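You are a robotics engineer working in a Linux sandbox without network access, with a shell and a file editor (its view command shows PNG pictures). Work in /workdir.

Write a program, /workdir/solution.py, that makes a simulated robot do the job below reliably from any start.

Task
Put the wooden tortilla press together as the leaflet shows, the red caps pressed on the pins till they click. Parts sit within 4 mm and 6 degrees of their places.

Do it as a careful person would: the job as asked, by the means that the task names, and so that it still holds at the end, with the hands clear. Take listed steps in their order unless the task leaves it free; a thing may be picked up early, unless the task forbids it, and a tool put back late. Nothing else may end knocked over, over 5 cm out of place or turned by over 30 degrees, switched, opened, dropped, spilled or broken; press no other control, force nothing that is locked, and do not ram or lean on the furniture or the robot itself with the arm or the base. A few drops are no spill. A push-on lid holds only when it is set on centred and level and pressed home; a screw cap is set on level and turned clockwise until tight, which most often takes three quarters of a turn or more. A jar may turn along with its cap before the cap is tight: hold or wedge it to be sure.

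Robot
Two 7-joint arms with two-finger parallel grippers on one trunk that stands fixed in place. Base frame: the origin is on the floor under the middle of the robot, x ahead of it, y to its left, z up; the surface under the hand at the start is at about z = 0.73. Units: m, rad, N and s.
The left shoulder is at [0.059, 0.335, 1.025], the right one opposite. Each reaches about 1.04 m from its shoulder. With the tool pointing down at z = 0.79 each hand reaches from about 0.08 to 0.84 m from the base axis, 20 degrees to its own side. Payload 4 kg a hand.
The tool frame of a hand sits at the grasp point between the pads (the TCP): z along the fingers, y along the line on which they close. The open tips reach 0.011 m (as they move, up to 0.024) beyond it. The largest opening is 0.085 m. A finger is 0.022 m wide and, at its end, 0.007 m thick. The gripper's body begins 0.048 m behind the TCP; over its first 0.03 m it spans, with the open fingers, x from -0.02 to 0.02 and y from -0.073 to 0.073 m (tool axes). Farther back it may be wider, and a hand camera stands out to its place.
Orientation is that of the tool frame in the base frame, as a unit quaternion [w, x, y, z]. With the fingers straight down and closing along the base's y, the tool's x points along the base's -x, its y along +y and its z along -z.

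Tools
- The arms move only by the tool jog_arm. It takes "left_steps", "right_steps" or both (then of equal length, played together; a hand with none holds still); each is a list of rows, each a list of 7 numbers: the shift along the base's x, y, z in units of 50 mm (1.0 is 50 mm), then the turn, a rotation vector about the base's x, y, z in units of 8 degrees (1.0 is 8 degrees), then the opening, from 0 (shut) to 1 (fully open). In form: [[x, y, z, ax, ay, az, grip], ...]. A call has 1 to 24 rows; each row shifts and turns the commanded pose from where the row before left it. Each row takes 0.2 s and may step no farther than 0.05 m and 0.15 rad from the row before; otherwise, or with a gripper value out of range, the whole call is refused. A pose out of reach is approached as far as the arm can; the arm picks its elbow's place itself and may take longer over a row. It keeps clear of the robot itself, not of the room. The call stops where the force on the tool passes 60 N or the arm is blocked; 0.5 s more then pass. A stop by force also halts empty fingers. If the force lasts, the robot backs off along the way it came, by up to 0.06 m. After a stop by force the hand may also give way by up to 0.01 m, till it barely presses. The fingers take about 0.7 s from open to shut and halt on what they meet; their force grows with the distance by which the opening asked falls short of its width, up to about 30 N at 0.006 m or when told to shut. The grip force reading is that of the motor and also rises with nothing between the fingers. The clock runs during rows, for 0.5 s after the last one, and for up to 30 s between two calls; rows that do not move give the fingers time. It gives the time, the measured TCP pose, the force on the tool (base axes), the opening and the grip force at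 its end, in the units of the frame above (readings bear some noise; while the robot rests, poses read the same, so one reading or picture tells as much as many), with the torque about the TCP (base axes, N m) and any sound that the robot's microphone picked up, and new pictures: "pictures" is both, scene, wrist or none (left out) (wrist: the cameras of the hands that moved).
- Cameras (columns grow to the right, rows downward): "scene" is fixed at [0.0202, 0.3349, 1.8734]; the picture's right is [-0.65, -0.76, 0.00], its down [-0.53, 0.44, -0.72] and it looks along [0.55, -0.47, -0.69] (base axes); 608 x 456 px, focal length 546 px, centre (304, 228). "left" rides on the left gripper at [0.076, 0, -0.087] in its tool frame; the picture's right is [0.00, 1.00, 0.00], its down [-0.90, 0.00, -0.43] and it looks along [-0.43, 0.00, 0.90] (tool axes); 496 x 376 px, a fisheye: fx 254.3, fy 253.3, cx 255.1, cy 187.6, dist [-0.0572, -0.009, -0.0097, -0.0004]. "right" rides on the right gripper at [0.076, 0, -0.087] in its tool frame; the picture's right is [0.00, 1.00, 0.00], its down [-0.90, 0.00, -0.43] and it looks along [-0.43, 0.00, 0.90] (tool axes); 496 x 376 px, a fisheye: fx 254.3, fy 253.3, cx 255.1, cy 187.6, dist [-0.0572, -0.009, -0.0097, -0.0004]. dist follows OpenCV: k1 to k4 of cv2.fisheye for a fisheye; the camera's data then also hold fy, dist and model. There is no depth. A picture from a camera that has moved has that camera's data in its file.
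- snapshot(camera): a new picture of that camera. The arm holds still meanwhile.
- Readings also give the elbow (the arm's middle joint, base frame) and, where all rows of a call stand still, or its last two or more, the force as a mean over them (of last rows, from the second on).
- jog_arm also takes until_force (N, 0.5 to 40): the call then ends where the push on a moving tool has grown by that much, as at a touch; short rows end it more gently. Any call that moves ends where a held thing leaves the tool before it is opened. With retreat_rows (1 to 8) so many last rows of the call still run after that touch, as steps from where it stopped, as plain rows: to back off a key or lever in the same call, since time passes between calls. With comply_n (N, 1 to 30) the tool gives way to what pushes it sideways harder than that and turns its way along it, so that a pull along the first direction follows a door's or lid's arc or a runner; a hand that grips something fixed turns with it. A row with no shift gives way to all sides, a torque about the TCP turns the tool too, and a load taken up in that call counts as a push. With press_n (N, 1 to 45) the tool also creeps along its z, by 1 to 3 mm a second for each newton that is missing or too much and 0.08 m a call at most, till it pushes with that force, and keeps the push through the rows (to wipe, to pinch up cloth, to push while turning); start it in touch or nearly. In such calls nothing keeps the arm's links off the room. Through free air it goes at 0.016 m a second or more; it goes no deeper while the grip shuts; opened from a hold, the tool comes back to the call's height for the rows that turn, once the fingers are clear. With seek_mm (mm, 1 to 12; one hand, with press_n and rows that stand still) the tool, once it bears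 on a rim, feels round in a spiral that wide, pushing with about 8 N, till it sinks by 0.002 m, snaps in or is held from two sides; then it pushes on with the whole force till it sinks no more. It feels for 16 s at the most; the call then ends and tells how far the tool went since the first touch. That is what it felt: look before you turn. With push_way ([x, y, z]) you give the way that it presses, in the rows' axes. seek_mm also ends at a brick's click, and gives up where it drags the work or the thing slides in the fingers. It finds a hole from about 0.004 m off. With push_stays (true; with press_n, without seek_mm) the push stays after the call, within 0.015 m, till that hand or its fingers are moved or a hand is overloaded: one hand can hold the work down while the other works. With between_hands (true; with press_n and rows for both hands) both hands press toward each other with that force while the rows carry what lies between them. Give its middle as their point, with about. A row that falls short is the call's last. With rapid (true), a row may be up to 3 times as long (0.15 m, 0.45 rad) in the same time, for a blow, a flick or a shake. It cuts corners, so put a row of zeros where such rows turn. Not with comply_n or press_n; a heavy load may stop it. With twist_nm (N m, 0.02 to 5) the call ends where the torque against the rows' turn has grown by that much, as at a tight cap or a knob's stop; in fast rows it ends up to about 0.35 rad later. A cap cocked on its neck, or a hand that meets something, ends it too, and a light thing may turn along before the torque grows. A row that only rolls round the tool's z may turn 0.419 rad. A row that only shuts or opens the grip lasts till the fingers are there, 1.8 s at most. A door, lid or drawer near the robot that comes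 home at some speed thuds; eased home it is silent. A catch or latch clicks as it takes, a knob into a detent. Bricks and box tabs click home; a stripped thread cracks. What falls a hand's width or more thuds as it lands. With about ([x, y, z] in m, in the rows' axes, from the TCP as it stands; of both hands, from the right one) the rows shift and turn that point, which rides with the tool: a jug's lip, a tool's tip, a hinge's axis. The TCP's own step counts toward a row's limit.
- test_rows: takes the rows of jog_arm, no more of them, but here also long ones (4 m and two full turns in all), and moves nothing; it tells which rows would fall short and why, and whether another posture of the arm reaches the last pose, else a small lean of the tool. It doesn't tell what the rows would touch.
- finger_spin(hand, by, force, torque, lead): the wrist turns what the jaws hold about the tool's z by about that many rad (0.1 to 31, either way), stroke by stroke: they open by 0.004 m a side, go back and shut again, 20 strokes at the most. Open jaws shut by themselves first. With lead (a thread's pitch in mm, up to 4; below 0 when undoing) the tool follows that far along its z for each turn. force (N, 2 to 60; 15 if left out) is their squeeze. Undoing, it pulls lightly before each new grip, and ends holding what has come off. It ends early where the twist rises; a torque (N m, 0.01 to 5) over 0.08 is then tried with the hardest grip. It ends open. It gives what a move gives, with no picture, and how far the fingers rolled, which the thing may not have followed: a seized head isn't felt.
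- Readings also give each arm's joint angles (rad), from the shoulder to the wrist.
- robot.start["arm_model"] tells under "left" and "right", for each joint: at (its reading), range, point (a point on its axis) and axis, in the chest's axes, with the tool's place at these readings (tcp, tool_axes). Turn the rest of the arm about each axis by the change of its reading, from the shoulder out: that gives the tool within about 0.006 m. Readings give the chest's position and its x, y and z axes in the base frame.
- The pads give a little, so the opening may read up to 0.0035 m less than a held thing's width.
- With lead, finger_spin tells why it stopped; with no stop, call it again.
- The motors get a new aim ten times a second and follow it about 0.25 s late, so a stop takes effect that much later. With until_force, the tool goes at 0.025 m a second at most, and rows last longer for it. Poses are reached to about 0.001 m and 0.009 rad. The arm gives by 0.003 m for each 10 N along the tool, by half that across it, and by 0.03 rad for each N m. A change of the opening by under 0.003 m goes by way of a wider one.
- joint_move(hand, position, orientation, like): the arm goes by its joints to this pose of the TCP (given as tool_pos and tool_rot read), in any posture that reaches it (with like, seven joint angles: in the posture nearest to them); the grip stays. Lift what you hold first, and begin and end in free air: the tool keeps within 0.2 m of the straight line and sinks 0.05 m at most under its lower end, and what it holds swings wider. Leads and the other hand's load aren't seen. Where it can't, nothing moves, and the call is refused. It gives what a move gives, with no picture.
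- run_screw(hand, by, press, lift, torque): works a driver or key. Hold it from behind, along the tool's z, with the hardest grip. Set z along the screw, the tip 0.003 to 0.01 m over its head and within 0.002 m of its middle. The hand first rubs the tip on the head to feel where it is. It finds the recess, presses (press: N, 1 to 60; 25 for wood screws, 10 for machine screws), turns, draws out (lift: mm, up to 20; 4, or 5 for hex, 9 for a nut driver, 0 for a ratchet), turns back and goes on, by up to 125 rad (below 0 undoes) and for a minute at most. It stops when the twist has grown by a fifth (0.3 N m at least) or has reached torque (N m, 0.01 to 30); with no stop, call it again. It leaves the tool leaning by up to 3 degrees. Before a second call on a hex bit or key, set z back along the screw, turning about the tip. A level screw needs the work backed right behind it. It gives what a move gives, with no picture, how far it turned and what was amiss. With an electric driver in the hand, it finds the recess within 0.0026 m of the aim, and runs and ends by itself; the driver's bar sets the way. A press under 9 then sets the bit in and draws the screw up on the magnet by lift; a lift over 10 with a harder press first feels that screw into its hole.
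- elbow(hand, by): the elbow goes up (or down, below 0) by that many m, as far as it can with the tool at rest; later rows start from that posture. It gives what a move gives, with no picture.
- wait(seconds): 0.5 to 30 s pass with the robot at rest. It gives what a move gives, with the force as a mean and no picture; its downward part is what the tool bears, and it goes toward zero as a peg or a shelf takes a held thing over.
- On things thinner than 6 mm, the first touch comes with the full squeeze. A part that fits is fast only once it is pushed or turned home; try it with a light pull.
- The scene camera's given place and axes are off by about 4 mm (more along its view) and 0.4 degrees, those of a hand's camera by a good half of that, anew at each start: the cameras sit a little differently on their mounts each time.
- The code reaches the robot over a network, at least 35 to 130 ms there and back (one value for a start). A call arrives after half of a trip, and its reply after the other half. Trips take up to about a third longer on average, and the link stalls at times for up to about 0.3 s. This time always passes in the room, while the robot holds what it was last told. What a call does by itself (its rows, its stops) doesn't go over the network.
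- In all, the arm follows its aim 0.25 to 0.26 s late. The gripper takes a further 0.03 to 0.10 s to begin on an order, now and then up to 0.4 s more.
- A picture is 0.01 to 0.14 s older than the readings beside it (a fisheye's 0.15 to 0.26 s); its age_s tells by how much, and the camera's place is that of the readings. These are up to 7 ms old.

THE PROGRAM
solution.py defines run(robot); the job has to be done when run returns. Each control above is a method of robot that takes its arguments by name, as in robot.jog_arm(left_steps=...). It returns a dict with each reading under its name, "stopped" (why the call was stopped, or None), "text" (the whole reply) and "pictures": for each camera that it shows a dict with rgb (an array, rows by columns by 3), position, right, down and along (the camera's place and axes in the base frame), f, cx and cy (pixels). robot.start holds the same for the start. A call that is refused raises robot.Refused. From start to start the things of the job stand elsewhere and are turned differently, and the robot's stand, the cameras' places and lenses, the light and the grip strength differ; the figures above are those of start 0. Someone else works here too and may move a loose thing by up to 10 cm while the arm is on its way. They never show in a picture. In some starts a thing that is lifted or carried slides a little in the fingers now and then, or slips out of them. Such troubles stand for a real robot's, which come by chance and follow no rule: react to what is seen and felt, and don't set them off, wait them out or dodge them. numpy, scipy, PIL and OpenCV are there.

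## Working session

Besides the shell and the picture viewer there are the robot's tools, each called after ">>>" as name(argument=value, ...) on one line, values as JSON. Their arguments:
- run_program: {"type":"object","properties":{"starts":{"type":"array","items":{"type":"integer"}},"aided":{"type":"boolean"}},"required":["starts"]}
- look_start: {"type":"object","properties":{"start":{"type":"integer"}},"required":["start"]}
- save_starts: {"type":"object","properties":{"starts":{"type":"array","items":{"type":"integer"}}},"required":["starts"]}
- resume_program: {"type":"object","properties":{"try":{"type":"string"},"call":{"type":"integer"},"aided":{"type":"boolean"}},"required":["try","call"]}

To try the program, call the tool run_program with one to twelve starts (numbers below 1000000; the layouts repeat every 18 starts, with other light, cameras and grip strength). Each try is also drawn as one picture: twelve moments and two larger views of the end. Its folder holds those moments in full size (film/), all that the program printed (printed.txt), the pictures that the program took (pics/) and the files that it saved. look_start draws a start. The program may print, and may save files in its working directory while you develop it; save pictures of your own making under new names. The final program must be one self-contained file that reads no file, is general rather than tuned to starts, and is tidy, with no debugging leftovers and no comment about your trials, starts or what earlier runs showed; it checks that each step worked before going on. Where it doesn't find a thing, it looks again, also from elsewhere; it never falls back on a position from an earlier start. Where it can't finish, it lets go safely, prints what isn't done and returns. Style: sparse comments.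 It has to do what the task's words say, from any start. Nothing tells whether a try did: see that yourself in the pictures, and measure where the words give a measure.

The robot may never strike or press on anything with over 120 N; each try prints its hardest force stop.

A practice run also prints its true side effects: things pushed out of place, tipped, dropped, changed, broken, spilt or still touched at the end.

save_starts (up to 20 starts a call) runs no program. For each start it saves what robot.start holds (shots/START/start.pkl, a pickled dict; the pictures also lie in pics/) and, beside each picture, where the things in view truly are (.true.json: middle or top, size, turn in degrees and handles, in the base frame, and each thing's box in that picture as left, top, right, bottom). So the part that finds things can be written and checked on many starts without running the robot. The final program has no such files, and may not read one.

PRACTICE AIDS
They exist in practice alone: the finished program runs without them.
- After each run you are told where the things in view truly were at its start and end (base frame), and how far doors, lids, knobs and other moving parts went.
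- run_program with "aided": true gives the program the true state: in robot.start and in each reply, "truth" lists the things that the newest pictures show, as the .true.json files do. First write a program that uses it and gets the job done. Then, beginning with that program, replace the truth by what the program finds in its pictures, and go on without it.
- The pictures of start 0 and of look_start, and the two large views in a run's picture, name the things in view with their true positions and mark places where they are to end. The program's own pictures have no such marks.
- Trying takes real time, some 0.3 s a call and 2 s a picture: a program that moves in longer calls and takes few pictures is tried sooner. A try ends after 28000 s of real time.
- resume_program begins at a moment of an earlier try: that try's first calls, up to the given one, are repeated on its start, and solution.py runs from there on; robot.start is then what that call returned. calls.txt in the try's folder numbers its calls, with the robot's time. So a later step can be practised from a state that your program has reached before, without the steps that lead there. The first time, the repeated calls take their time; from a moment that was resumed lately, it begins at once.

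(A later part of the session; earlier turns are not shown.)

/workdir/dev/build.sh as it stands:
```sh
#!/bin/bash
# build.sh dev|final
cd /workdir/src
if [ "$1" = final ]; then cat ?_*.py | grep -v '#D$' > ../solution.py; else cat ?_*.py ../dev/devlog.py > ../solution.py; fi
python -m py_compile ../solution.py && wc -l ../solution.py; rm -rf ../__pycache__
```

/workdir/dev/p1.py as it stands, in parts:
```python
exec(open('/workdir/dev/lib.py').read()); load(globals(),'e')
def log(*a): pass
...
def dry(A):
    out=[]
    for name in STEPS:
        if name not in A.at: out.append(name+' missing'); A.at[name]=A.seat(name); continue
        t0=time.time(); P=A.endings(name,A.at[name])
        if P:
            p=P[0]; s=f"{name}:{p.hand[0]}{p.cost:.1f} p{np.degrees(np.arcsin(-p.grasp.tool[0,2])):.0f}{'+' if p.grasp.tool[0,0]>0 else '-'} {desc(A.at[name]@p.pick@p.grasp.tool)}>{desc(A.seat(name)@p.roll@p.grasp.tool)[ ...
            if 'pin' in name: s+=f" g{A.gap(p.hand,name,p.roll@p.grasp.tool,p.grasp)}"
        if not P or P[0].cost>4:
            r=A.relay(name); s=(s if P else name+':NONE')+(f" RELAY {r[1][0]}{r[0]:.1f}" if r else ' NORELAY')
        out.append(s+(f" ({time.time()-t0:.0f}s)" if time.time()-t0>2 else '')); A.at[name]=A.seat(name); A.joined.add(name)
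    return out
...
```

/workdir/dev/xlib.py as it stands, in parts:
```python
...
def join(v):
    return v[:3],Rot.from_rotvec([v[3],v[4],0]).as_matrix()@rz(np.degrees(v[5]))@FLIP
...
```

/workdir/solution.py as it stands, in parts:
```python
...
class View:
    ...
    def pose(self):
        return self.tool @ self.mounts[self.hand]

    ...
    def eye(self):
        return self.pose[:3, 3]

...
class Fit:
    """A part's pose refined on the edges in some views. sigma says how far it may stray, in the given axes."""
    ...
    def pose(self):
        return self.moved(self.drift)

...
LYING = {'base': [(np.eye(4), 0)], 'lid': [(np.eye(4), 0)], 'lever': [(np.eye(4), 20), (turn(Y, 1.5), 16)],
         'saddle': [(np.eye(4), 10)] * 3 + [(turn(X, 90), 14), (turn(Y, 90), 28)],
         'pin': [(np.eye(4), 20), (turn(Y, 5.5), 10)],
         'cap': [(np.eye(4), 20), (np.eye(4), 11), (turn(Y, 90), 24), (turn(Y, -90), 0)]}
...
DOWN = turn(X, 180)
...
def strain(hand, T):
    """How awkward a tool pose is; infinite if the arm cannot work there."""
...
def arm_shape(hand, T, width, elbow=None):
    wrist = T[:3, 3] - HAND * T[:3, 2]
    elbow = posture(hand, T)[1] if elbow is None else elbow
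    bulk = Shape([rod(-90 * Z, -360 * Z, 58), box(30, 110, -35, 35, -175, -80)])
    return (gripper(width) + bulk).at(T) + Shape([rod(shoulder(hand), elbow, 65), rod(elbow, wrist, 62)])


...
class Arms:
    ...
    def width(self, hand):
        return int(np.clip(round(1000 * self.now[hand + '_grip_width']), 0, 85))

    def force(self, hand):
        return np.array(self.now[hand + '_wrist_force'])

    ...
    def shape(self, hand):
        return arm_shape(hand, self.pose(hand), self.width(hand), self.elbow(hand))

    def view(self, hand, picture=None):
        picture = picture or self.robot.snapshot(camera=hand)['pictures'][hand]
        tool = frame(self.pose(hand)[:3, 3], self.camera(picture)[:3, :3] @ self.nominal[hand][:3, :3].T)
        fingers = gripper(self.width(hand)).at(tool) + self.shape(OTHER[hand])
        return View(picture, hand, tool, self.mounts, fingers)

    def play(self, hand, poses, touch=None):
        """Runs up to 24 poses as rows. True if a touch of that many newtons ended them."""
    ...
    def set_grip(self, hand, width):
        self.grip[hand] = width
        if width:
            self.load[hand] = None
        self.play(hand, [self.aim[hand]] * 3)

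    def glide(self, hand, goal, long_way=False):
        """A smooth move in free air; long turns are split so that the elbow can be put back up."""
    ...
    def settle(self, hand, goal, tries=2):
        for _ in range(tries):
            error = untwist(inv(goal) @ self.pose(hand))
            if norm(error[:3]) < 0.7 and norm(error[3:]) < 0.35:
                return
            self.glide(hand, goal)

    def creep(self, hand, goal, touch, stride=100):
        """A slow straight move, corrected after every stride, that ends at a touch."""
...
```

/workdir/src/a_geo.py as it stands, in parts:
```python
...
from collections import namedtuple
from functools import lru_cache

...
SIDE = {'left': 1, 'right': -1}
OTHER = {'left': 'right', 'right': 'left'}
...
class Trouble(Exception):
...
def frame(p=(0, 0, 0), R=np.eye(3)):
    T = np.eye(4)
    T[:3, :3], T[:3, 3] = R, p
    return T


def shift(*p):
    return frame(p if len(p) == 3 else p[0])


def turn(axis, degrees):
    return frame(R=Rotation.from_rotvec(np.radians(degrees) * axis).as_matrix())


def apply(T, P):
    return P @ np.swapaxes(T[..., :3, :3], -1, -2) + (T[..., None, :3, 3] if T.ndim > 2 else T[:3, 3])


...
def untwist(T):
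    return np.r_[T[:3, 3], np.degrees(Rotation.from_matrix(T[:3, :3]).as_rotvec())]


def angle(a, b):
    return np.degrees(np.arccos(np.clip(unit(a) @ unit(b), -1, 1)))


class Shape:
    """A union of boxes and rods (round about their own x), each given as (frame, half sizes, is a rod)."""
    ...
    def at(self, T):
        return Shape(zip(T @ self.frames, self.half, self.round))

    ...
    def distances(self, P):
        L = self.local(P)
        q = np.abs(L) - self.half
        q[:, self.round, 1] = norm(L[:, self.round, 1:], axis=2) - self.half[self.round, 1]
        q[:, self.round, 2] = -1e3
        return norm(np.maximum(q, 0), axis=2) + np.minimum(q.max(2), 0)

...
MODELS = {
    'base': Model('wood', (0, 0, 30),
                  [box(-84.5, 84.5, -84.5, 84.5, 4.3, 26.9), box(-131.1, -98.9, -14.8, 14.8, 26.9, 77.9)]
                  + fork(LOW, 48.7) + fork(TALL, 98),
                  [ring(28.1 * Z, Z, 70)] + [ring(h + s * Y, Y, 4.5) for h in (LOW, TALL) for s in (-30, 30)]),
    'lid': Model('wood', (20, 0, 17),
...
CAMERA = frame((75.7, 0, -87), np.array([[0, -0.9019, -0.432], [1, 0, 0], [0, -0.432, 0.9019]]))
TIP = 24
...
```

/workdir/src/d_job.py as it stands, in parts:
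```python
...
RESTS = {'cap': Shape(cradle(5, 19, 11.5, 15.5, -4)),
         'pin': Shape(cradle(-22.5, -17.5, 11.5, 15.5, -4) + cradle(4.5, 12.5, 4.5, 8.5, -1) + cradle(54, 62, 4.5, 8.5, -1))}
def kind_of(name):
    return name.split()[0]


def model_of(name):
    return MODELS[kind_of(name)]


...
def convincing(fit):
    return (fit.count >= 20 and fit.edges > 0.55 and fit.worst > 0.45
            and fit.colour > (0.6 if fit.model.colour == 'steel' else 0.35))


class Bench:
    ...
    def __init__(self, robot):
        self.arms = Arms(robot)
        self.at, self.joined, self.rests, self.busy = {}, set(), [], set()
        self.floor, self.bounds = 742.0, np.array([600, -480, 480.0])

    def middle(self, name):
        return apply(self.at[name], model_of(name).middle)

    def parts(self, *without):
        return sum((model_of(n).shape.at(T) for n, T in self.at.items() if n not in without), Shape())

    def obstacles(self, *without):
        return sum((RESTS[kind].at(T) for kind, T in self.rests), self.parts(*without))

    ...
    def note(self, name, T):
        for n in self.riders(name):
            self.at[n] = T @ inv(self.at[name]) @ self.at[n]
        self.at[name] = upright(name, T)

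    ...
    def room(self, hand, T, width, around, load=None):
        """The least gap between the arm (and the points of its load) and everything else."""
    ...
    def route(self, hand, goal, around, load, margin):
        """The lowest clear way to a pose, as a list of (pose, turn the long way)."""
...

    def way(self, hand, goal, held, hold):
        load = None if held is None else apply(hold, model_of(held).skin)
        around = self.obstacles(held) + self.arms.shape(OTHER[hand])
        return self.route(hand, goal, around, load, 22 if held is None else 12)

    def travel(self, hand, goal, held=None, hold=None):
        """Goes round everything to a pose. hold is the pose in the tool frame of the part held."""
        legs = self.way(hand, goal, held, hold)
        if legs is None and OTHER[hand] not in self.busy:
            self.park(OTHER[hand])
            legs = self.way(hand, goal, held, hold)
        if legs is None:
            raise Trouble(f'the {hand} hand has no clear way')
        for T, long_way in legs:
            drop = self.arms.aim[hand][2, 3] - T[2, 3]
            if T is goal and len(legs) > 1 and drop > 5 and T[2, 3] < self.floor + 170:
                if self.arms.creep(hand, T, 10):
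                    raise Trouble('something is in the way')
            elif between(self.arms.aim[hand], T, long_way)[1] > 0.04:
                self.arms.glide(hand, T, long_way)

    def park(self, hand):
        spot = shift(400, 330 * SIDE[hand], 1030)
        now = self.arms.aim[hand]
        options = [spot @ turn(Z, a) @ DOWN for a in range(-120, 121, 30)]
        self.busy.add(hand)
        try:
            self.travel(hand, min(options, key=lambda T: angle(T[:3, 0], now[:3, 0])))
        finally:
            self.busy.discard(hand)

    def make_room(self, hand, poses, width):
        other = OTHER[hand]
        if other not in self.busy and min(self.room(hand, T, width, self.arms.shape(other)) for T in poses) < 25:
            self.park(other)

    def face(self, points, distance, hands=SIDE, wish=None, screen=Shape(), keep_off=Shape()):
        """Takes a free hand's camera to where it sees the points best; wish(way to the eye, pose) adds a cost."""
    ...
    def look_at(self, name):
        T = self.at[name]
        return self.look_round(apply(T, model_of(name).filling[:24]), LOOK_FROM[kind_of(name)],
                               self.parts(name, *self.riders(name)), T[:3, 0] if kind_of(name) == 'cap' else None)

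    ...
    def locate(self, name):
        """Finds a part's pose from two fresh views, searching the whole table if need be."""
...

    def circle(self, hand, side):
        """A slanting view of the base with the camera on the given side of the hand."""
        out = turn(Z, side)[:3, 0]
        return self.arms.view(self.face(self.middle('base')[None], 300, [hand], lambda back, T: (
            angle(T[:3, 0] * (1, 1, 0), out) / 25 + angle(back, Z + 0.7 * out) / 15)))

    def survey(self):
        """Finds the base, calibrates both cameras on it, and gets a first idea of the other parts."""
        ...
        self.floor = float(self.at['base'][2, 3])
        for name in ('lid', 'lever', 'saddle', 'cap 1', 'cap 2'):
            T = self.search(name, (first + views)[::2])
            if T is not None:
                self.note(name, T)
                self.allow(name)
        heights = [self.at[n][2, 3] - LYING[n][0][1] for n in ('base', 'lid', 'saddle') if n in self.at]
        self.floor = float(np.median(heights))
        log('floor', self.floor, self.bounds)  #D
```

```bash
cd /workdir; python - <<'E'
p='src/d_job.py'; s=open(p).read()
s=s.replace("""        self.floor, self.bounds = 742.0, np.array([600, -480, 480.0])
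""","""        self.floor, self.bounds, self.area = 740.0, np.array([600, -480, 480.0]), None
        self.held = self.holder = self.hold = None
""")
s=s.replace("""    def parts(self, *without):
""","""    def follow(self):
        \"\"\"The part held goes where its hand goes; hold is its pose in the tool frame.\"\"\"
        if self.held:
            self.at[self.held] = self.arms.pose(self.holder) @ self.hold

    def parts(self, *without):
        self.follow()
""")
old=s[s.index("    def way(self"):s.index("        for T, long_way in legs:")]
new='''    def way(self, hand, goal):
        if self.held and hand == self.holder:
            around, load, margin = self.obstacles(self.held), apply(self.hold, model_of(self.held).skin), 12
        else:
            around, load, margin = self.obstacles(), None, 22
        return self.route(hand, goal, around + self.arms.shape(OTHER[hand]), load, margin)

    def travel(self, hand, goal):
        """Goes round everything to a pose; the way down among the parts ends at a touch."""
        legs = self.way(hand, goal)
        if legs is None and OTHER[hand] not in self.busy:
            self.park(OTHER[hand])
            legs = self.way(hand, goal)
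        if legs is None:
            raise Trouble(f'the {hand} hand has no clear way')
'''
s=s.replace(old,new)
s=s.replace("""        self.busy.add(hand)
        try:
            self.travel(hand, min(options, key=lambda T: angle(T[:3, 0], now[:3, 0])))
        finally:
            self.busy.discard(hand)
""","""        busy, self.busy = self.busy, self.busy | {hand}
        try:
            self.travel(hand, min(options, key=lambda T: angle(T[:3, 0], now[:3, 0])))
        finally:
            self.busy = busy
""")
s=s.replace("""        log('floor', self.floor""","""        middles = np.array([self.middle(n) for n in self.at])
        self.area = np.median(middles[:, 0]), middles[:, 1].min(), middles[:, 1].max()
        log('floor', self.floor""")
s=s.replace("""    def circle(self""","""    def track(self, name, views):
        \"\"\"Follows a part that may have slid a little.\"\"\"
        fit = self.fit(name, views, flat=True)
        if not convincing(fit):
            raise Trouble(f'the {kind_of(name)} is not where it was')
        change = fit.pose @ inv(self.at[name])
        self.note(name, fit.pose)
        return change

    def circle(self""")
open(p,'w').write(s)
E
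cat > src/e_run.py <<'E'
# ---------------------------------------------------------------- planning

STEPS = ('lid', 'pin 1', 'cap 1', 'saddle', 'lever', 'pin 2', 'cap 2')
SEATS = {'lid': shift(0.2, 0, 28.1), 'saddle': shift(15, 0, 43), 'lever': shift(TALL) @ turn(Y, 0.8),
         **{f'{kind} {i}': shift(hinge + y * Y) @ turn(Z, -90)
            for i, hinge in ((1, LOW), (2, TALL)) for kind, y in (('pin', 30.3), ('cap', -31))}}
# The way out of its seat, how far out a part meets its mate, and the point of it that does.
ENTRY = {'lid': (Z, 33, (114.7, 0, 17.1)), 'saddle': (Z, 10, (0, 0, -10)), 'lever': (Z, 33, (0, 0, 0)),
         'pin': (-X, 76, (73, 0, 0)), 'cap': (X, 15, (0, 0, 0))}
ROLLS = np.array([turn(X, a) for a in range(0, 360, 5)])
SYMMETRIES = {'lid': ROLLS[:1], 'lever': ROLLS[::36], 'pin': ROLLS, 'cap': ROLLS,
              'saddle': np.array([np.eye(4)] + [turn(axis, 180) for axis in (X, Y, Z)])}
PIN_GAPS = (6, 10, 14, 18, 22, 26)
Grasp = namedtuple('Grasp', 'cost tool width')
Plan = namedtuple('Plan', 'cost hand grasp pick roll backing')


def fingers_at(x, z, pitch, side):
    """The tool whose fingertips' middle is at (x, 0, z), leaning toward x, its camera turned from x by side."""
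    return shift(x, 0, z) @ turn(Y, pitch) @ turn(Z, side) @ DOWN @ shift(0, 0, -TIP)


@lru_cache(None)
def grasps(kind):
    """Ways to hold a part, in its own frame. It is best seen with the camera over its joint."""
    found = []
    for pitch, side in itertools.product(range(-70, 71, 10), (0, 180)):
        s, c = np.sin(np.radians(pitch)), np.cos(np.radians(pitch))
        corner, cost = 11 * abs(s), (pitch / 45) ** 2
        if kind == 'lid' and abs(pitch) <= 30:
            found.append(Grasp(2 * cost + side / 250, fingers_at(9 - 12 * s, 21.5 + corner, pitch, side), 27))
        elif kind == 'lever' and abs(pitch) <= 40:
            found.append(Grasp(cost + (180 - side) / 250, fingers_at(112 - 10 * s, corner - 9, pitch, side), 27))
        elif kind == 'saddle':
            tool = fingers_at(-7 * s, corner - 7, pitch, side)
            found += [Grasp(cost, tool, 27), Grasp(cost + 0.5, turn(Z, 90) @ tool, 55)]
        elif kind == 'pin' and abs(pitch) <= 40:
            found += [Grasp(cost + side / 200 + extra, fingers_at(x - 10 * s, corner - depth, pitch, side), 21)
                      for x, depth, extra in ((-4, 13, 0), (-4, 8, 0.3), (-8, 7.5, 0.4))]
        elif kind == 'cap':
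            found += [Grasp(((pitch - 25) / 40) ** 2 + side / 600 + extra, fingers_at(15.5, z, pitch, side), 21)
                      for z, extra in ((corner - 8, 0), (3.5 * s / c - 3.2, 0.2))]
    return found


def backed(tool, by=45):
    return tool @ shift(0, 0, -by)


def carriers(name):
    return ('base', 'lid') if name == 'saddle' else ('base',)


def pin_of(cap):
    return cap.replace('cap', 'pin')


class Planner(Bench):
    """Chooses hands and grasps that have reach and room at both ends of a move."""

    def seat(self, name, out=0):
        return self.at[carriers(name)[-1]] @ SEATS[name] @ shift(out * ENTRY[kind_of(name)][0])

    def misfit(self, name):
        """How far a part's joint is out along its way in and beside that way, and how far the part is turned."""
        kind = kind_of(name)
        out, _, joint = ENTRY[kind]
        turns = inv(self.seat(name)) @ self.at[name] @ SYMMETRIES[kind]
        T = turns[np.trace(turns, axis1=1, axis2=2).argmax()]
        error = apply(T, np.array(joint)) - joint
        turned = angle(T[:3, 0], X) if kind in RESTS else norm(untwist(T)[3:])
        log('misfit', name, error, untwist(T)[3:])  #D
        return error @ out, norm(np.cross(error, out)), turned

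    def opening(self, hand, name, T, tool, width, gaps=(20, 13, 9)):
        """How wide the fingers can open round a part of that width at T; None if they have no room there."""
        around = self.obstacles(name)
        part = around + model_of(name).shape.at(T)
        if strain(hand, np.array([backed(tool), shift(25 * Z) @ tool])).max() < np.inf:
            if self.room(hand, tool, width, around) > 0.3:
                for gap in gaps:
                    if all(self.room(hand, backed(tool, by), width + gap, part) > 1.2 for by in (0, 20, 45)):
                        return width + gap
        return None

    def reach(self, hand, name, T, grasp, test):
        """The easiest symmetry of a part at T that passes a test, with its strain."""
        rolls = SYMMETRIES[kind_of(name)]
        costs = strain(hand, T @ rolls @ grasp.tool)
        for k in np.argsort(costs)[:9]:
            if costs[k] < np.inf and test(rolls[k]):
                return costs[k], rolls[k]
        return np.inf, None

    def can_pick(self, hand, name, T, grasp):
        return self.reach(hand, name, T, grasp, lambda S: self.opening(hand, name, T, T @ S @ grasp.tool, grasp.width))

    def stop(self, hand, name, tool, width):
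        """How near to its seat the fingers can take a part and how wide they can open there, or None."""
        for gap in PIN_GAPS if kind_of(name) == 'pin' else (0,):
            T = self.seat(name, gap)
            if self.room(hand, T @ tool, width, self.parts(name)) > (2.5 if kind_of(name) == 'pin' else 0.3):
                if opening := self.opening(hand, name, T, T @ tool, width, (14, 7)):
                    return gap, opening
        return None

    def sweep(self, hand, name, tool):
        """The room that the arm and a part take on the last of the way into the seat."""
        kind = kind_of(name)
        poses = [self.seat(name, out) for out in (15 * (kind == 'pin'), ENTRY[kind][1] + 15)]
        return sum((arm_shape(hand, T @ tool, 35) + MODELS[kind].shape.at(T) for T in poses), Shape())

    def backing(self, hand, pin, keep_off):
        """The strain and the pose, in the pin's frame, of shut fingers that bear on its head."""
        tools = (ROLLS[:, None] @ [shift(-23.7 * X) @ turn(Y, -lean) @ fingers_at(-edge, -1.5, 0, side)
                                   for lean in (15, 25, 35, 50)
                                   for side, edge in ((0, 11), (90, 7), (180, 11), (270, 7))]).reshape(-1, 4, 4)
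        home, back = self.seat(pin), self.seat(pin, PIN_GAPS[-1] + 14)
        costs = np.maximum(strain(hand, home @ tools), strain(hand, backed(back @ tools)))
        costs += 0.5 * np.abs(tools[:, 0, 1]) + 0.3 * (tools[:, 0, 0] > 0.5)
        for k in np.argsort(costs)[:200]:
            if (costs[k] < np.inf and self.room(hand, home @ tools[k], 0, keep_off) > 25
                    and all(self.room(hand, T @ tools[k], 0, self.obstacles(pin)) > 4 for T in (home, back))):
                return costs[k], tools[k]
        return np.inf, None

    def ending(self, hand, name, grasp):
        """The plan that fits a part held that way, or None."""
        entry = self.seat(name, ENTRY[kind_of(name)][1] + 16)
        cost, roll = self.reach(hand, name, self.seat(name), grasp, lambda S: (
            strain(hand, entry @ S @ grasp.tool) < np.inf and self.stop(hand, name, S @ grasp.tool, grasp.width)))
        effort, backing = 0, None
        if kind_of(name) == 'cap' and cost < np.inf:
            effort, backing = self.backing(OTHER[hand], pin_of(name), self.sweep(hand, name, roll @ grasp.tool))
        cost += grasp.cost + 0.5 * effort
        return Plan(cost, hand, grasp, None, roll, backing) if cost < np.inf else None

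    def plans(self, name, start=None):
        """Plans that fit a part, the easiest first; with a start, those that can also pick it up there."""
        kind, options, found = kind_of(name), [], []
        ends = [self.seat(name)] + ([] if start is None else [start])
        for hand, grasp in itertools.product(SIDE, grasps(kind)):
            options.append((grasp.cost + sum(strain(hand, T @ SYMMETRIES[kind] @ grasp.tool).min() for T in ends), hand, grasp))
        for least, hand, grasp in sorted(options, key=lambda o: o[0]):
            if least == np.inf or least > min((p.cost for p in found), default=np.inf) + 1.5 * (start is None):
                break
            cost, pick = (0, None) if start is None else self.can_pick(hand, name, start, grasp)
            if cost < np.inf and (plan := self.ending(hand, name, grasp)):
                found.append(plan._replace(cost=plan.cost + cost, pick=pick))
        return sorted(found, key=lambda p: p.cost)

    def spots(self, name):
        """Poses in which a part could be laid down on the free board, among the others."""
        kind, model = kind_of(name), model_of(name)
        tilt, height = LYING[kind][1 if kind in ('lever', 'pin', 'cap') else 0]
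        x, right, left = self.area
        poses = np.array([shift(x + dx, y, self.floor + height) @ turn(Z, a) @ tilt @ shift(-model.middle[0] * X)
                          for dx in range(-90, 91, 30) for y in np.arange(right, left, 30) for a in range(0, 360, 30)])
        around, points = self.obstacles(name), model.filling[:20]
        return np.array([T for T in poses if around.distances(apply(T, points)).min() > 22]).reshape(-1, 4, 4)

    def relay(self, name):
        """A plan that lays a part down where it is easier to fit from, and that spot; None if there is none."""
        kind, spots = kind_of(name), self.spots(name)
        turned = spots[:, None] @ SYMMETRIES[kind][::3 if kind in RESTS else 1]
        later = [p.cost + strain(p.hand, turned @ p.grasp.tool).min(1) for p in self.plans(name)]
        later = np.min(later + [np.full(len(spots), np.inf)], 0) + norm(spots[:, :3, 3] - self.at[name][:3, 3], axis=1) / 400
        options = []
        for hand, grasp in itertools.product(SIDE, grasps(kind)):
            cost, pick = self.can_pick(hand, name, self.at[name], grasp)
            if cost < np.inf:
                costs = grasp.cost + cost + later + strain(hand, turned @ grasp.tool).min(1)
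                options += [(Plan(costs[k], hand, grasp, pick, None, None), spots[k]) for k in np.argsort(costs)[:8]]
        for plan, spot in sorted(options, key=lambda o: o[0].cost)[:60]:
            if plan.cost < np.inf and self.can_pick(plan.hand, name, spot, plan.grasp)[0] < np.inf and self.plans(name, spot):
                return plan, spot
        return None


E
cat > src/f_run.py <<'E'
# ---------------------------------------------------------------- assembling

NUDGES = ((0, 0), (0, 0), (1.2, 0), (-1.2, 0), (0, 1.2), (0, -1.2))
SLIDE = np.array([2.5, 0.4, 3, 0.4, 3, 0.4])


class Assembly(Planner):
    def grip(self, hand, tool, opening, width):
        """Goes down round a part and shuts the fingers; higher up if they meet its rest instead."""
        arms = self.arms
        if arms.creep(hand, tool, 6):
            if norm(arms.pose(hand)[:3, 3] - tool[:3, 3]) > 4:
                raise Trouble('something is in the way of the fingers')
            tool = backed(arms.pose(hand), 1.5)
        for _ in range(3):
            arms.settle(hand, tool)
            arms.set_grip(hand, 0)
            log('gripped', hand, arms.width(hand), arms.force(hand))  #D
            if arms.width(hand) <= width + 3:
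                break
            arms.set_grip(hand, opening)
            tool = shift(1.5 * Z) @ tool
        if not width - 4 <= arms.width(hand) <= width + 3:
            arms.set_grip(hand, opening)
            raise Trouble('the fingers missed the part')

    def let_go(self, hand, opening):
        self.follow()
        self.arms.set_grip(hand, opening)
        self.held = None
        self.busy.discard(hand)
        self.arms.glide(hand, backed(self.arms.aim[hand]))

    def pick(self, name, plan):
        """Takes hold of a part after a last look from just above it."""
        arms, hand, grasp = self.arms, plan.hand, plan.grasp
        tool = self.at[name] @ plan.pick @ grasp.tool
        opening = self.opening(hand, name, self.at[name], tool, grasp.width) or grasp.width + 9
        self.make_room(hand, [tool, backed(tool)], opening)
        arms.set_grip(hand, opening)
        self.travel(hand, backed(tool))
        tool = self.track(name, [arms.view(hand)]) @ tool
        arms.settle(hand, backed(tool, 40))
        self.grip(hand, tool, opening, grasp.width)
        slack = untwist(inv(arms.pose(hand)) @ tool)[:3] * (1, 0, 1)
        self.held, self.holder, self.hold = name, hand, shift(slack) @ inv(grasp.tool)
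        arms.load[hand] = arms.width(hand)
        self.busy.add(hand)

    def held_as(self):
        return Grasp(0, inv(self.hold), self.arms.width(self.holder) + 1)

    def lay_down(self, spot=None):
        """Sets the part held on the board, at the spot given or else at the nearest that will do."""
        name, hand, grasp = self.held, self.holder, self.held_as()
        spots = self.spots(name)
        spots = spots[np.argsort(norm(spots[:, :3, 3] - self.at[name][:3, 3], axis=1))]
        for T in shift(8 * Z) @ (spots if spot is None else np.r_[[spot], spots]):
            _, roll = self.can_pick(hand, name, T, grasp)
            if roll is not None:
                tool = T @ roll @ grasp.tool
                self.make_room(hand, [tool], grasp.width)
                self.travel(hand, shift(8 * Z) @ tool)
                self.arms.creep(hand, shift(-20 * Z) @ tool, 4, pace=1.5)
                return self.let_go(hand, grasp.width + 9)
        raise Trouble(f'there is no room to put the {kind_of(name)} down')

    def assist(self, name, plan):
        """Puts the other hand where it watches the joint or, for a cap, where it backs the pin."""
        helper, kind = OTHER[plan.hand], kind_of(name)
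        if kind == 'cap':
            return helper in self.busy or self.back_pin(helper, pin_of(name), plan.backing)
        out, entry, joint = ENTRY[kind]
        T, filling = self.seat(name, entry + 4), MODELS[kind].filling
        points = apply(T, filling[np.argsort(norm(filling - joint, axis=1))[:20]])
        tool = T @ plan.roll @ plan.grasp.tool
        sight = apply(tool, CAMERA[:3, 3]) - points.mean(0)
        self.face(points, 220, [helper],
                  lambda back, _: max(50 - angle(back, sight), 0) / 12 + 1.5 * back[2] + (kind == 'pin') * abs(back @ T[:3, 0]),
                  self.parts(name) + arm_shape(plan.hand, tool, plan.grasp.width),
                  self.sweep(plan.hand, name, plan.roll @ plan.grasp.tool))

    def back_pin(self, hand, pin, tool):
        """Pushes a pin home with the shut fingers, which then stay against its head."""
        arms = self.arms
        out = max(self.misfit(pin)[0], 0) + 10
        self.make_room(hand, [self.seat(pin, out) @ tool], 0)
        arms.set_grip(hand, 0)
        self.travel(hand, shift(30 * Z) @ self.seat(pin, out) @ tool)
        self.track('base', [arms.view(hand)])
        if arms.creep(hand, self.seat(pin, out) @ tool, 6):
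            raise Trouble('something is in the way behind the pin')
        self.busy.add(hand)
        for _ in range(3):
            if not arms.creep(hand, self.seat(pin, 0.5) @ tool, 6, pace=2):
                break
        self.at[pin] = self.seat(pin)

    def measure(self):
        """Sees how the part sits in the fingers, and where what it goes onto is."""
        name = self.held
        views = [self.arms.view(h) for h in (self.holder, OTHER[self.holder])]
        tool = views[0].tool
        for wider in (1, (3, 1, 3, 1, 4, 1)):
            fit = Fit(model_of(name), tool @ self.hold, views, self.parts(name), SLIDE * wider, tool @ shift(0, 0, TIP - 8))
            log('inhand', name, fit, untwist(inv(tool) @ fit.pose @ inv(self.hold)))  #D
            if fit.edges > 0.55 and fit.worst > 0.45:
                break
        else:
            raise Trouble(f'the {kind_of(name)} cannot be made out in the fingers')
        self.hold = inv(self.arms.pose(self.holder)) @ fit.pose
        for carrier in carriers(name):
            self.track(carrier, views)

    def insert(self, name, plan):
        """Lines the part up by sight and eases it in; where it catches, backs out and tries a little aside."""
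        arms, hand, kind = self.arms, plan.hand, kind_of(name)
        way, entry, _ = ENTRY[kind]

        def tool(out, aside=(0, 0)):
            return self.seat(name, out) @ shift(aside[0] * Y + aside[1] * np.cross(way, Y)) @ plan.roll @ inv(self.hold)

        self.travel(hand, tool(entry + 16))
        self.assist(name, plan)
        self.measure()
        for nudge in NUDGES:
            stop = self.stop(hand, name, plan.roll @ inv(self.hold), plan.grasp.width)
            if stop is None:
                raise Trouble(f'the {kind} has slid too far in the fingers')
            for _ in range(3):
                arms.glide(hand, tool(entry + 5))
                self.measure()
                out, beside, turned = self.misfit(name)
                if abs(out - entry - 5) < 2.5 and beside < 2 and turned < 2 + 4 * (kind == 'cap'):
                    break
            arms.settle(hand, tool(entry + 3, nudge))
            if self.press(hand, tool, entry + 3, nudge) if kind == 'cap' else self.ease(name, hand, tool, stop[0], nudge):
                return self.let_go(hand, stop[1])
            self.back_out()
        raise Trouble(f'the {kind} does not go in')

    def ease(self, name, hand, tool, gap, nudge):
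        """Moves a part in till it is home or catches. True if it is home."""
        arms, kind = self.arms, kind_of(name)
        last = ENTRY[kind][1] - 2
        caught = arms.creep(hand, tool(last - 4, nudge), 3, pace=1)
        for _ in range(4):
            if not caught:
                arms.creep(hand, tool(gap - 1.2 * (kind != 'pin')), 4, pace=2.5)
            log('eased', arms.force(hand), arms.now[hand + '_wrist_torque'])  #D
            self.measure()
            out, beside, turned = self.misfit(name)
            if out < gap + (5 if kind == 'pin' else 2):
                if kind in ('pin', 'saddle') or beside < 0.9 and turned < 1.5:
                    return True
                arms.settle(hand, tool(2))
            elif out > last:
                return False
            caught, last = False, out - 2
        return out < gap + 3

    def press(self, hand, tool, start, nudge):
        """Presses a cap on, step by step. True once it has clicked."""
        arms = self.arms
        arms.heard, rest = '', arms.force(hand)
        for out in np.arange(start, -7, -2):
            arms.play(hand, [tool(out + 1, nudge), tool(out, nudge)], trim=0)
            log('press', float(out), arms.force(hand), arms.force(OTHER[hand]))  #D
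            if 'snap' in arms.heard or 'click' in arms.heard:
                return True
            if norm(arms.force(hand) - rest) > 22:
                break
        return False

    def back_out(self):
        """Draws the part held straight out of its seat."""
        self.follow()
        name, hand = self.held, self.holder
        way, entry, _ = ENTRY[kind_of(name)]
        out, beside, _ = self.misfit(name)
        if out < entry + 6 and beside < 15:
            self.arms.glide(hand, shift(self.seat(name)[:3, :3] @ way * (entry + 8 - out)) @ self.arms.aim[hand])

    def stand_back(self):
        """Takes the hands away from the work; a part that is still held stays held."""
        arms = self.arms
        self.follow()
        if self.held and arms.load[self.holder] is None:
            self.held = None
        for hand in SIDE:
            with suppress(Trouble):
                if self.held and hand == self.holder:
                    self.back_out()
                    continue
                self.busy.discard(hand)
                if arms.grip[hand] == 0 and arms.width(hand) > 3:
                    arms.set_grip(hand, min(arms.width(hand) + 9, 85))
                if self.room(hand, arms.pose(hand), arms.width(hand), self.obstacles()) < 15:
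                    arms.glide(hand, backed(arms.aim[hand]))

    def seated(self, name, views):
        """Whether the views show a part in its seat."""
        fit = self.fit(name, views)
        if fit.edges < 0.5 or fit.worst < 0.4:
            return False
        for carrier in carriers(name):
            self.track(carrier, views)
        self.note(name, fit.pose)
        out, beside, turned = self.misfit(name)
        if kind_of(name) == 'pin':
            return -4 < out < 33 and beside < 5 and turned < 6
        return abs(out) < 2.5 and beside < (1.8 if name in ('lid', 'lever') else 3) and turned < 5

    def attempt(self, name):
        """One go at a part, from wherever it is. True once it is in its seat."""
        if self.held:
            plan = self.ending(self.holder, name, self.held_as())
            if plan is None:
                return self.lay_down()
        else:
            if name in self.at and self.misfit(name)[1] < 10 and self.seated(name, self.look_at(name)):
                return True
            self.locate(name)
            plans = self.plans(name, self.at[name])
            detour = None if plans and plans[0].cost < 4 else self.relay(name)
            if detour and (not plans or detour[0].cost + 2 < plans[0].cost):
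                log('relay', name, detour[1], detour[0].hand)  #D
                self.pick(name, detour[0])
                return self.lay_down(detour[1])
            if not plans:
                raise Trouble(f'the {kind_of(name)} cannot be reached')
            plan = plans[0]
            log('plan', name, plan.hand, plan.cost, untwist(plan.grasp.tool @ DOWN), untwist(plan.pick)[3:], untwist(plan.roll)[3:])  #D
            self.assist(name, plan)
            self.pick(name, plan)
        self.insert(name, plan)
        if kind_of(name) == 'cap':
            self.at[name] = self.seat(name)
            self.stand_back()
            return True
        return self.seated(name, [self.arms.view(h) for h in SIDE])

    def install(self, name):
        why, failures = f'the {kind_of(name)} does not stay in its seat', 0
        for _ in range(10):
            try:
                if failures:
                    for carrier in carriers(name):
                        self.locate(carrier)
                    if self.held and failures % 2 == 0:
                        self.lay_down()
                if self.attempt(name):
                    log('DONE', name, self.at[name])  #D
                    return self.joined.add(name)
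            except Trouble as trouble:
                log('TROUBLE', name, trouble)  #D
                why, failures = str(trouble), failures + 1
                self.stand_back()
        raise Trouble(why)

    def finish(self):
        self.stand_back()
        with suppress(Trouble):
            if self.held:
                self.lay_down()
        for hand in SIDE:
            with suppress(Trouble):
                self.park(hand)


def run(robot):
    job = Assembly(robot)
    try:
        job.survey()
        for name in STEPS:
            job.install(name)
    except Trouble as why:
        print(f'Not fitted: {", ".join(n for n in STEPS if n not in job.joined)}; {why}.')
    job.finish()
E
sed -i 's/^from functools import lru_cache/from contextlib import suppress\nfrom functools import lru_cache/' src/a_geo.py
cat >> dev/devlog.py <<'E'


_install = Assembly.install
_KEYS = ('at', 'joined', 'rests', 'floor', 'bounds', 'area')
_ARMS = ('aim', 'grip', 'nominal', 'mounts')
_RESUME = None


def _saving(self, name):
    if name in self.joined:
        return
    _pk.dump(({k: getattr(self, k) for k in _KEYS}, {k: getattr(self.arms, k) for k in _ARMS}, self.arms.now['time']), open(f"state_{name.replace(' ', '')}.pkl", 'wb'))
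    log('STEP', name, self.arms.now['time'])
    return _install(self, name)


Assembly.install = _saving
E
cat > dev/resume.py <<'E'
# resume.py RUN STEP [extra.py]: builds a dev solution that goes on from the start of that step; prints the call number
import sys,subprocess,pickle,base64
run,step=sys.argv[1:3]
subprocess.run(['/workdir/dev/build.sh','dev'])
raw=open(f'/workdir/runs/{run}/state_{step}.pkl','rb').read(); t=pickle.loads(raw)[2]
code=f'''

import base64 as _b64
_RESUME = _pk.loads(_b64.b64decode({base64.b64encode(raw)!r}))


def _arms(self, robot):
    self.robot, self.now, self.heard, self.load = robot, robot.start, '', dict.fromkeys(SIDE)
    self.__dict__.update(_RESUME[1])
    if 'left_tool_pos' not in self.now:
        self.now = robot.wait(seconds=0.5)
    log('mounts', {{h: untwist(inv(CAMERA) @ self.mounts[h]).round(2).tolist() for h in SIDE}})
    _pk.dump(_RESUME[1], open('arms.pkl', 'wb'))


Arms.__init__ = _arms
Assembly.survey = lambda self: self.__dict__.update(_RESUME[0])
'''
if len(sys.argv)>3: code+=open(sys.argv[3]).read()
open('/workdir/solution.py','a').write(code)
print('time',t)
for l in open(f'/workdir/runs/{run}/calls.txt'):
    if f'{t:.1f}' in l: print(l[:100].strip())
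E
dev/build.sh dev; head -5 runs/011_start1/calls.txt | cut -c1-200
sed -i "s/load(globals(),'e')/load(globals(),'f')/; s/A.endings(/A.plans(/; s/A.gap(p.hand,name,p.roll@p.grasp.tool,p.grasp)/A.stop(p.hand,name,p.roll@p.grasp.tool,p.grasp.width)[0]/; s/{r\[1\]\[0\]}{r\[0\]:.1f}/{r[0].hand[0]}{r[0].cost:.1f}/" dev/p1.py
python dev/p1.py 0 1 3 7 8 > /tmp/a 2>&1 & python dev/p1.py 9 11 14 12 > /tmp/b 2>&1; wait; cat /tmp/a /tmp/b
```

```text
1635 ../solution.py
1 5.9 s jog_arm
2 6.0 s snapshot
3 10.5 s jog_arm
4 10.6 s snapshot
5 14.2 s jog_arm
0 lid:l0.2 p-10+ lean10>10 | pin 1:r0.9 p-0+ lean10>25 g10 | cap 1:r0.7 p10+ lean10>22 | saddle:l0.2 p-10+ lean10>10 | lever:r0.9 p-10+ lean10>9 | pin 2:r0.0 p-0+ lean5>0 g10 | cap 2:r0.5 p10+ lean10>10
1 lid:l0.0 p-0+ lean0>0 | pin 1:r0.0 p-0+ lean0>0 g10 | cap 1:r0.9 p-0+ lean0>10 | saddle:l0.0 p-0+ lean0>0 | lever:l0.1 p-10- lean10>9 | pin 2:r0.0 p-0+ lean0>0 g10 | cap 2:r0.6 p10+ lean10>10
3 lid:l0.2 p-10+ lean10>10 | pin 1:l2.4 p-30+ lean36>36 g14 | cap 1:r1.2 p10+ lean10>31 | saddle:l0.1 p-10+ lean10>10 | lever:l0.7 p-10- lean10>9 | pin 2:r0.2 p10+ lean11>14 g14 | cap 2:r0.5 p10+ lean10>10
7 lid:l0.3 p-10+ lean10>10 | pin 1:NONE RELAY r1.5 (10s) | cap 1:r0.9 p10+ lean10>27 | saddle:l0.3 p-10+ lean10>10 | lever:r0.8 p-20- lean20>19 | pin 2:r0.0 p-0+ lean5>5 g10 | cap 2:r0.5 p10+ lean10>10
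8 lid:NONE RELAY l0.8 | pin 1:r1.3 p20+ lean22>32 g14 | cap 1:r0.9 p10+ lean10>22 | saddle:l0.6 p-20+ lean20>20 | lever:r0.8 p-10- lean10>9 | pin 2:r0.0 p-0+ lean0>0 g10 | cap 2:r0.5 p10+ lean10>10
9 lid:l0.9 p-20+ lean20>20 | pin 1:r0.8 p10+ lean14>27 g14 | cap 1:r0.9 p10+ lean10>22 | saddle:l2.2 p0- lean30>30 | lever:r0.9 p-10+ lean10>9 | pin 2:r0.0 p-0+ lean0>0 g10 | cap 2:r0.5 p10+ lean10>10
11 lid:l0.9 p-0+ lean0>0 | pin 1:l1.6 p-20+ lean28>28 g14 | cap 1:r2.0 p30+ lean30>38 | saddle:l0.1 p-10+ lean10>10 | lever:l0.9 p-10+ lean10>9 | pin 2:l0.7 p-10+ lean18>10 g14 | cap 2:r0.5 p10+ lean10>11
14 lid:l0.7 p-0- lean0>0 | pin 1:r0.0 p-0+ lean5>0 g10 | cap 1:l0.7 p-0+ lean0>5 (3s) | saddle:l0.1 p-10- lean10>10 | lever:l0.1 p-0- lean0>1 | pin 2:l0.1 p-0+ lean5>0 g10 | cap 2:l0.5 p10+ lean10>10
12 lid:l0.2 p-0+ lean0>0 | pin 1:r0.8 p10+ lean10>27 g14 | cap 1:r0.5 p10+ lean10>14 | saddle:l0.5 p-0+ lean0>0 | lever:l0.3 p-10- lean10>9 | pin 2:r0.0 p-0+ lean0>0 g10 | cap 2:r0.6 p10+ lean10>10
```

>>> run_program(starts=[13,2], aided=true)

```text
start 13: the program ran to its end; ended at 1152 s after 516 calls; force stops 0; side effects: none; picture: runs/012_start13/film.png
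truly, at the start (base frame, m): wooden press base middle [0.605, 0.049, 0.797], turned -89.0 degrees; wooden press lid middle [0.594, 0.392, 0.765], turned -25.0 degrees; iron saddle middle [0.471, 0.188, 0.752], turned 140.0 degrees; dark press lever middle [0.608, -0.096, 0.762], turned -89.0 degrees; hinge pin middle [0.693, -0.212, 0.762], turned -5.0 degrees; hinge pin middle [0.633, -0.213, 0.762], turned -5.0 degrees; red pin cap middle [0.562, -0.212, 0.762], turned 1.0 degrees; red pin cap middle [0.502, -0.212, 0.762], turned 1.0 degrees; white prep board middle [0.605, 0.049, 0.746], turned -89.0 degrees
truly, at the end (base frame, m): wooden press base middle [0.605, 0.049, 0.797], turned -90.0 degrees; wooden press lid middle [0.632, 0.049, 0.793], turned -90.0 degrees; iron saddle middle [0.62, 0.049, 0.814], turned 90.0 degrees; dark press lever middle [0.608, 0.05, 0.836], turned -89.0 degrees; hinge pin middle [0.72, 0.054, 0.787], turned 0.0 degrees; hinge pin middle [0.633, -0.213, 0.762], turned 5.0 degrees; red pin cap middle [0.502, -0.212, 0.762], turned 1.0 degrees; white prep board middle [0.605, 0.049, 0.746], turned -89.0 degrees; dial middle [0.54, -0.66, 0.948], turned to 0.0 degrees (shut 0.0, open 355.0); kitchen timer middle [0.54, -0.66, 0.917], turned -100.0 degrees
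truly, parts that move: dial turns from 0 (shut) to 355 (open) degrees: 0 at the start, 0 to 0 on the way, 0 at the end
Not fitted: pin 2, cap 2; the left hand has no clear way.

start 2: the program ran to its end; ended at 1105 s after 546 calls; force stops 0; side effects: none; picture: runs/012_start2/film.png
truly, at the start (base frame, m): wooden press base middle [0.61, 0.128, 0.797], turned -90.0 degrees; wooden press lid middle [0.658, 0.474, 0.765], turned -14.0 degrees; iron saddle middle [0.639, 0.271, 0.752], turned 16.0 degrees; dark press lever middle [0.558, 0.0, 0.762], turned -88.0 degrees; hinge pin middle [0.697, -0.133, 0.762], turned -5.0 degrees; hinge pin middle [0.637, -0.133, 0.762], turned -5.0 degrees; red pin cap middle [0.566, -0.132, 0.762], turned 0.0 degrees; red pin cap middle [0.506, -0.132, 0.762], turned 0.0 degrees; dial middle [0.54, -0.51, 0.948], turned to 0.0 degrees (shut 0.0, open 355.0); kitchen timer middle [0.54, -0.51, 0.917], turned -100.0 degrees; white prep board middle [0.61, 0.128, 0.746], turned -90.0 degrees
truly, at the end (base frame, m): wooden press base middle [0.61, 0.128, 0.797], turned -90.0 degrees; wooden press lid middle [0.637, 0.128, 0.793], turned -90.0 degrees; iron saddle middle [0.626, 0.129, 0.814], turned -90.0 degrees; dark press lever middle [0.612, 0.128, 0.836], turned -90.0 degrees; hinge pin middle [0.725, 0.132, 0.787], turned -178.0 degrees; red pin cap middle [0.726, 0.084, 0.787], turned 0.0 degrees; red pin cap middle [0.496, 0.085, 0.836], turned 0.0 degrees; dial middle [0.54, -0.51, 0.948], turned to 0.0 degrees (shut 0.0, open 355.0); kitchen timer middle [0.54, -0.51, 0.917], turned -100.0 degrees; white prep board middle [0.61, 0.128, 0.746], turned -90.0 degrees
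truly, parts that move: dial turns from 0 (shut) to 355 (open) degrees: 0 at the start, 0 to 0 on the way, 0 at the end
```

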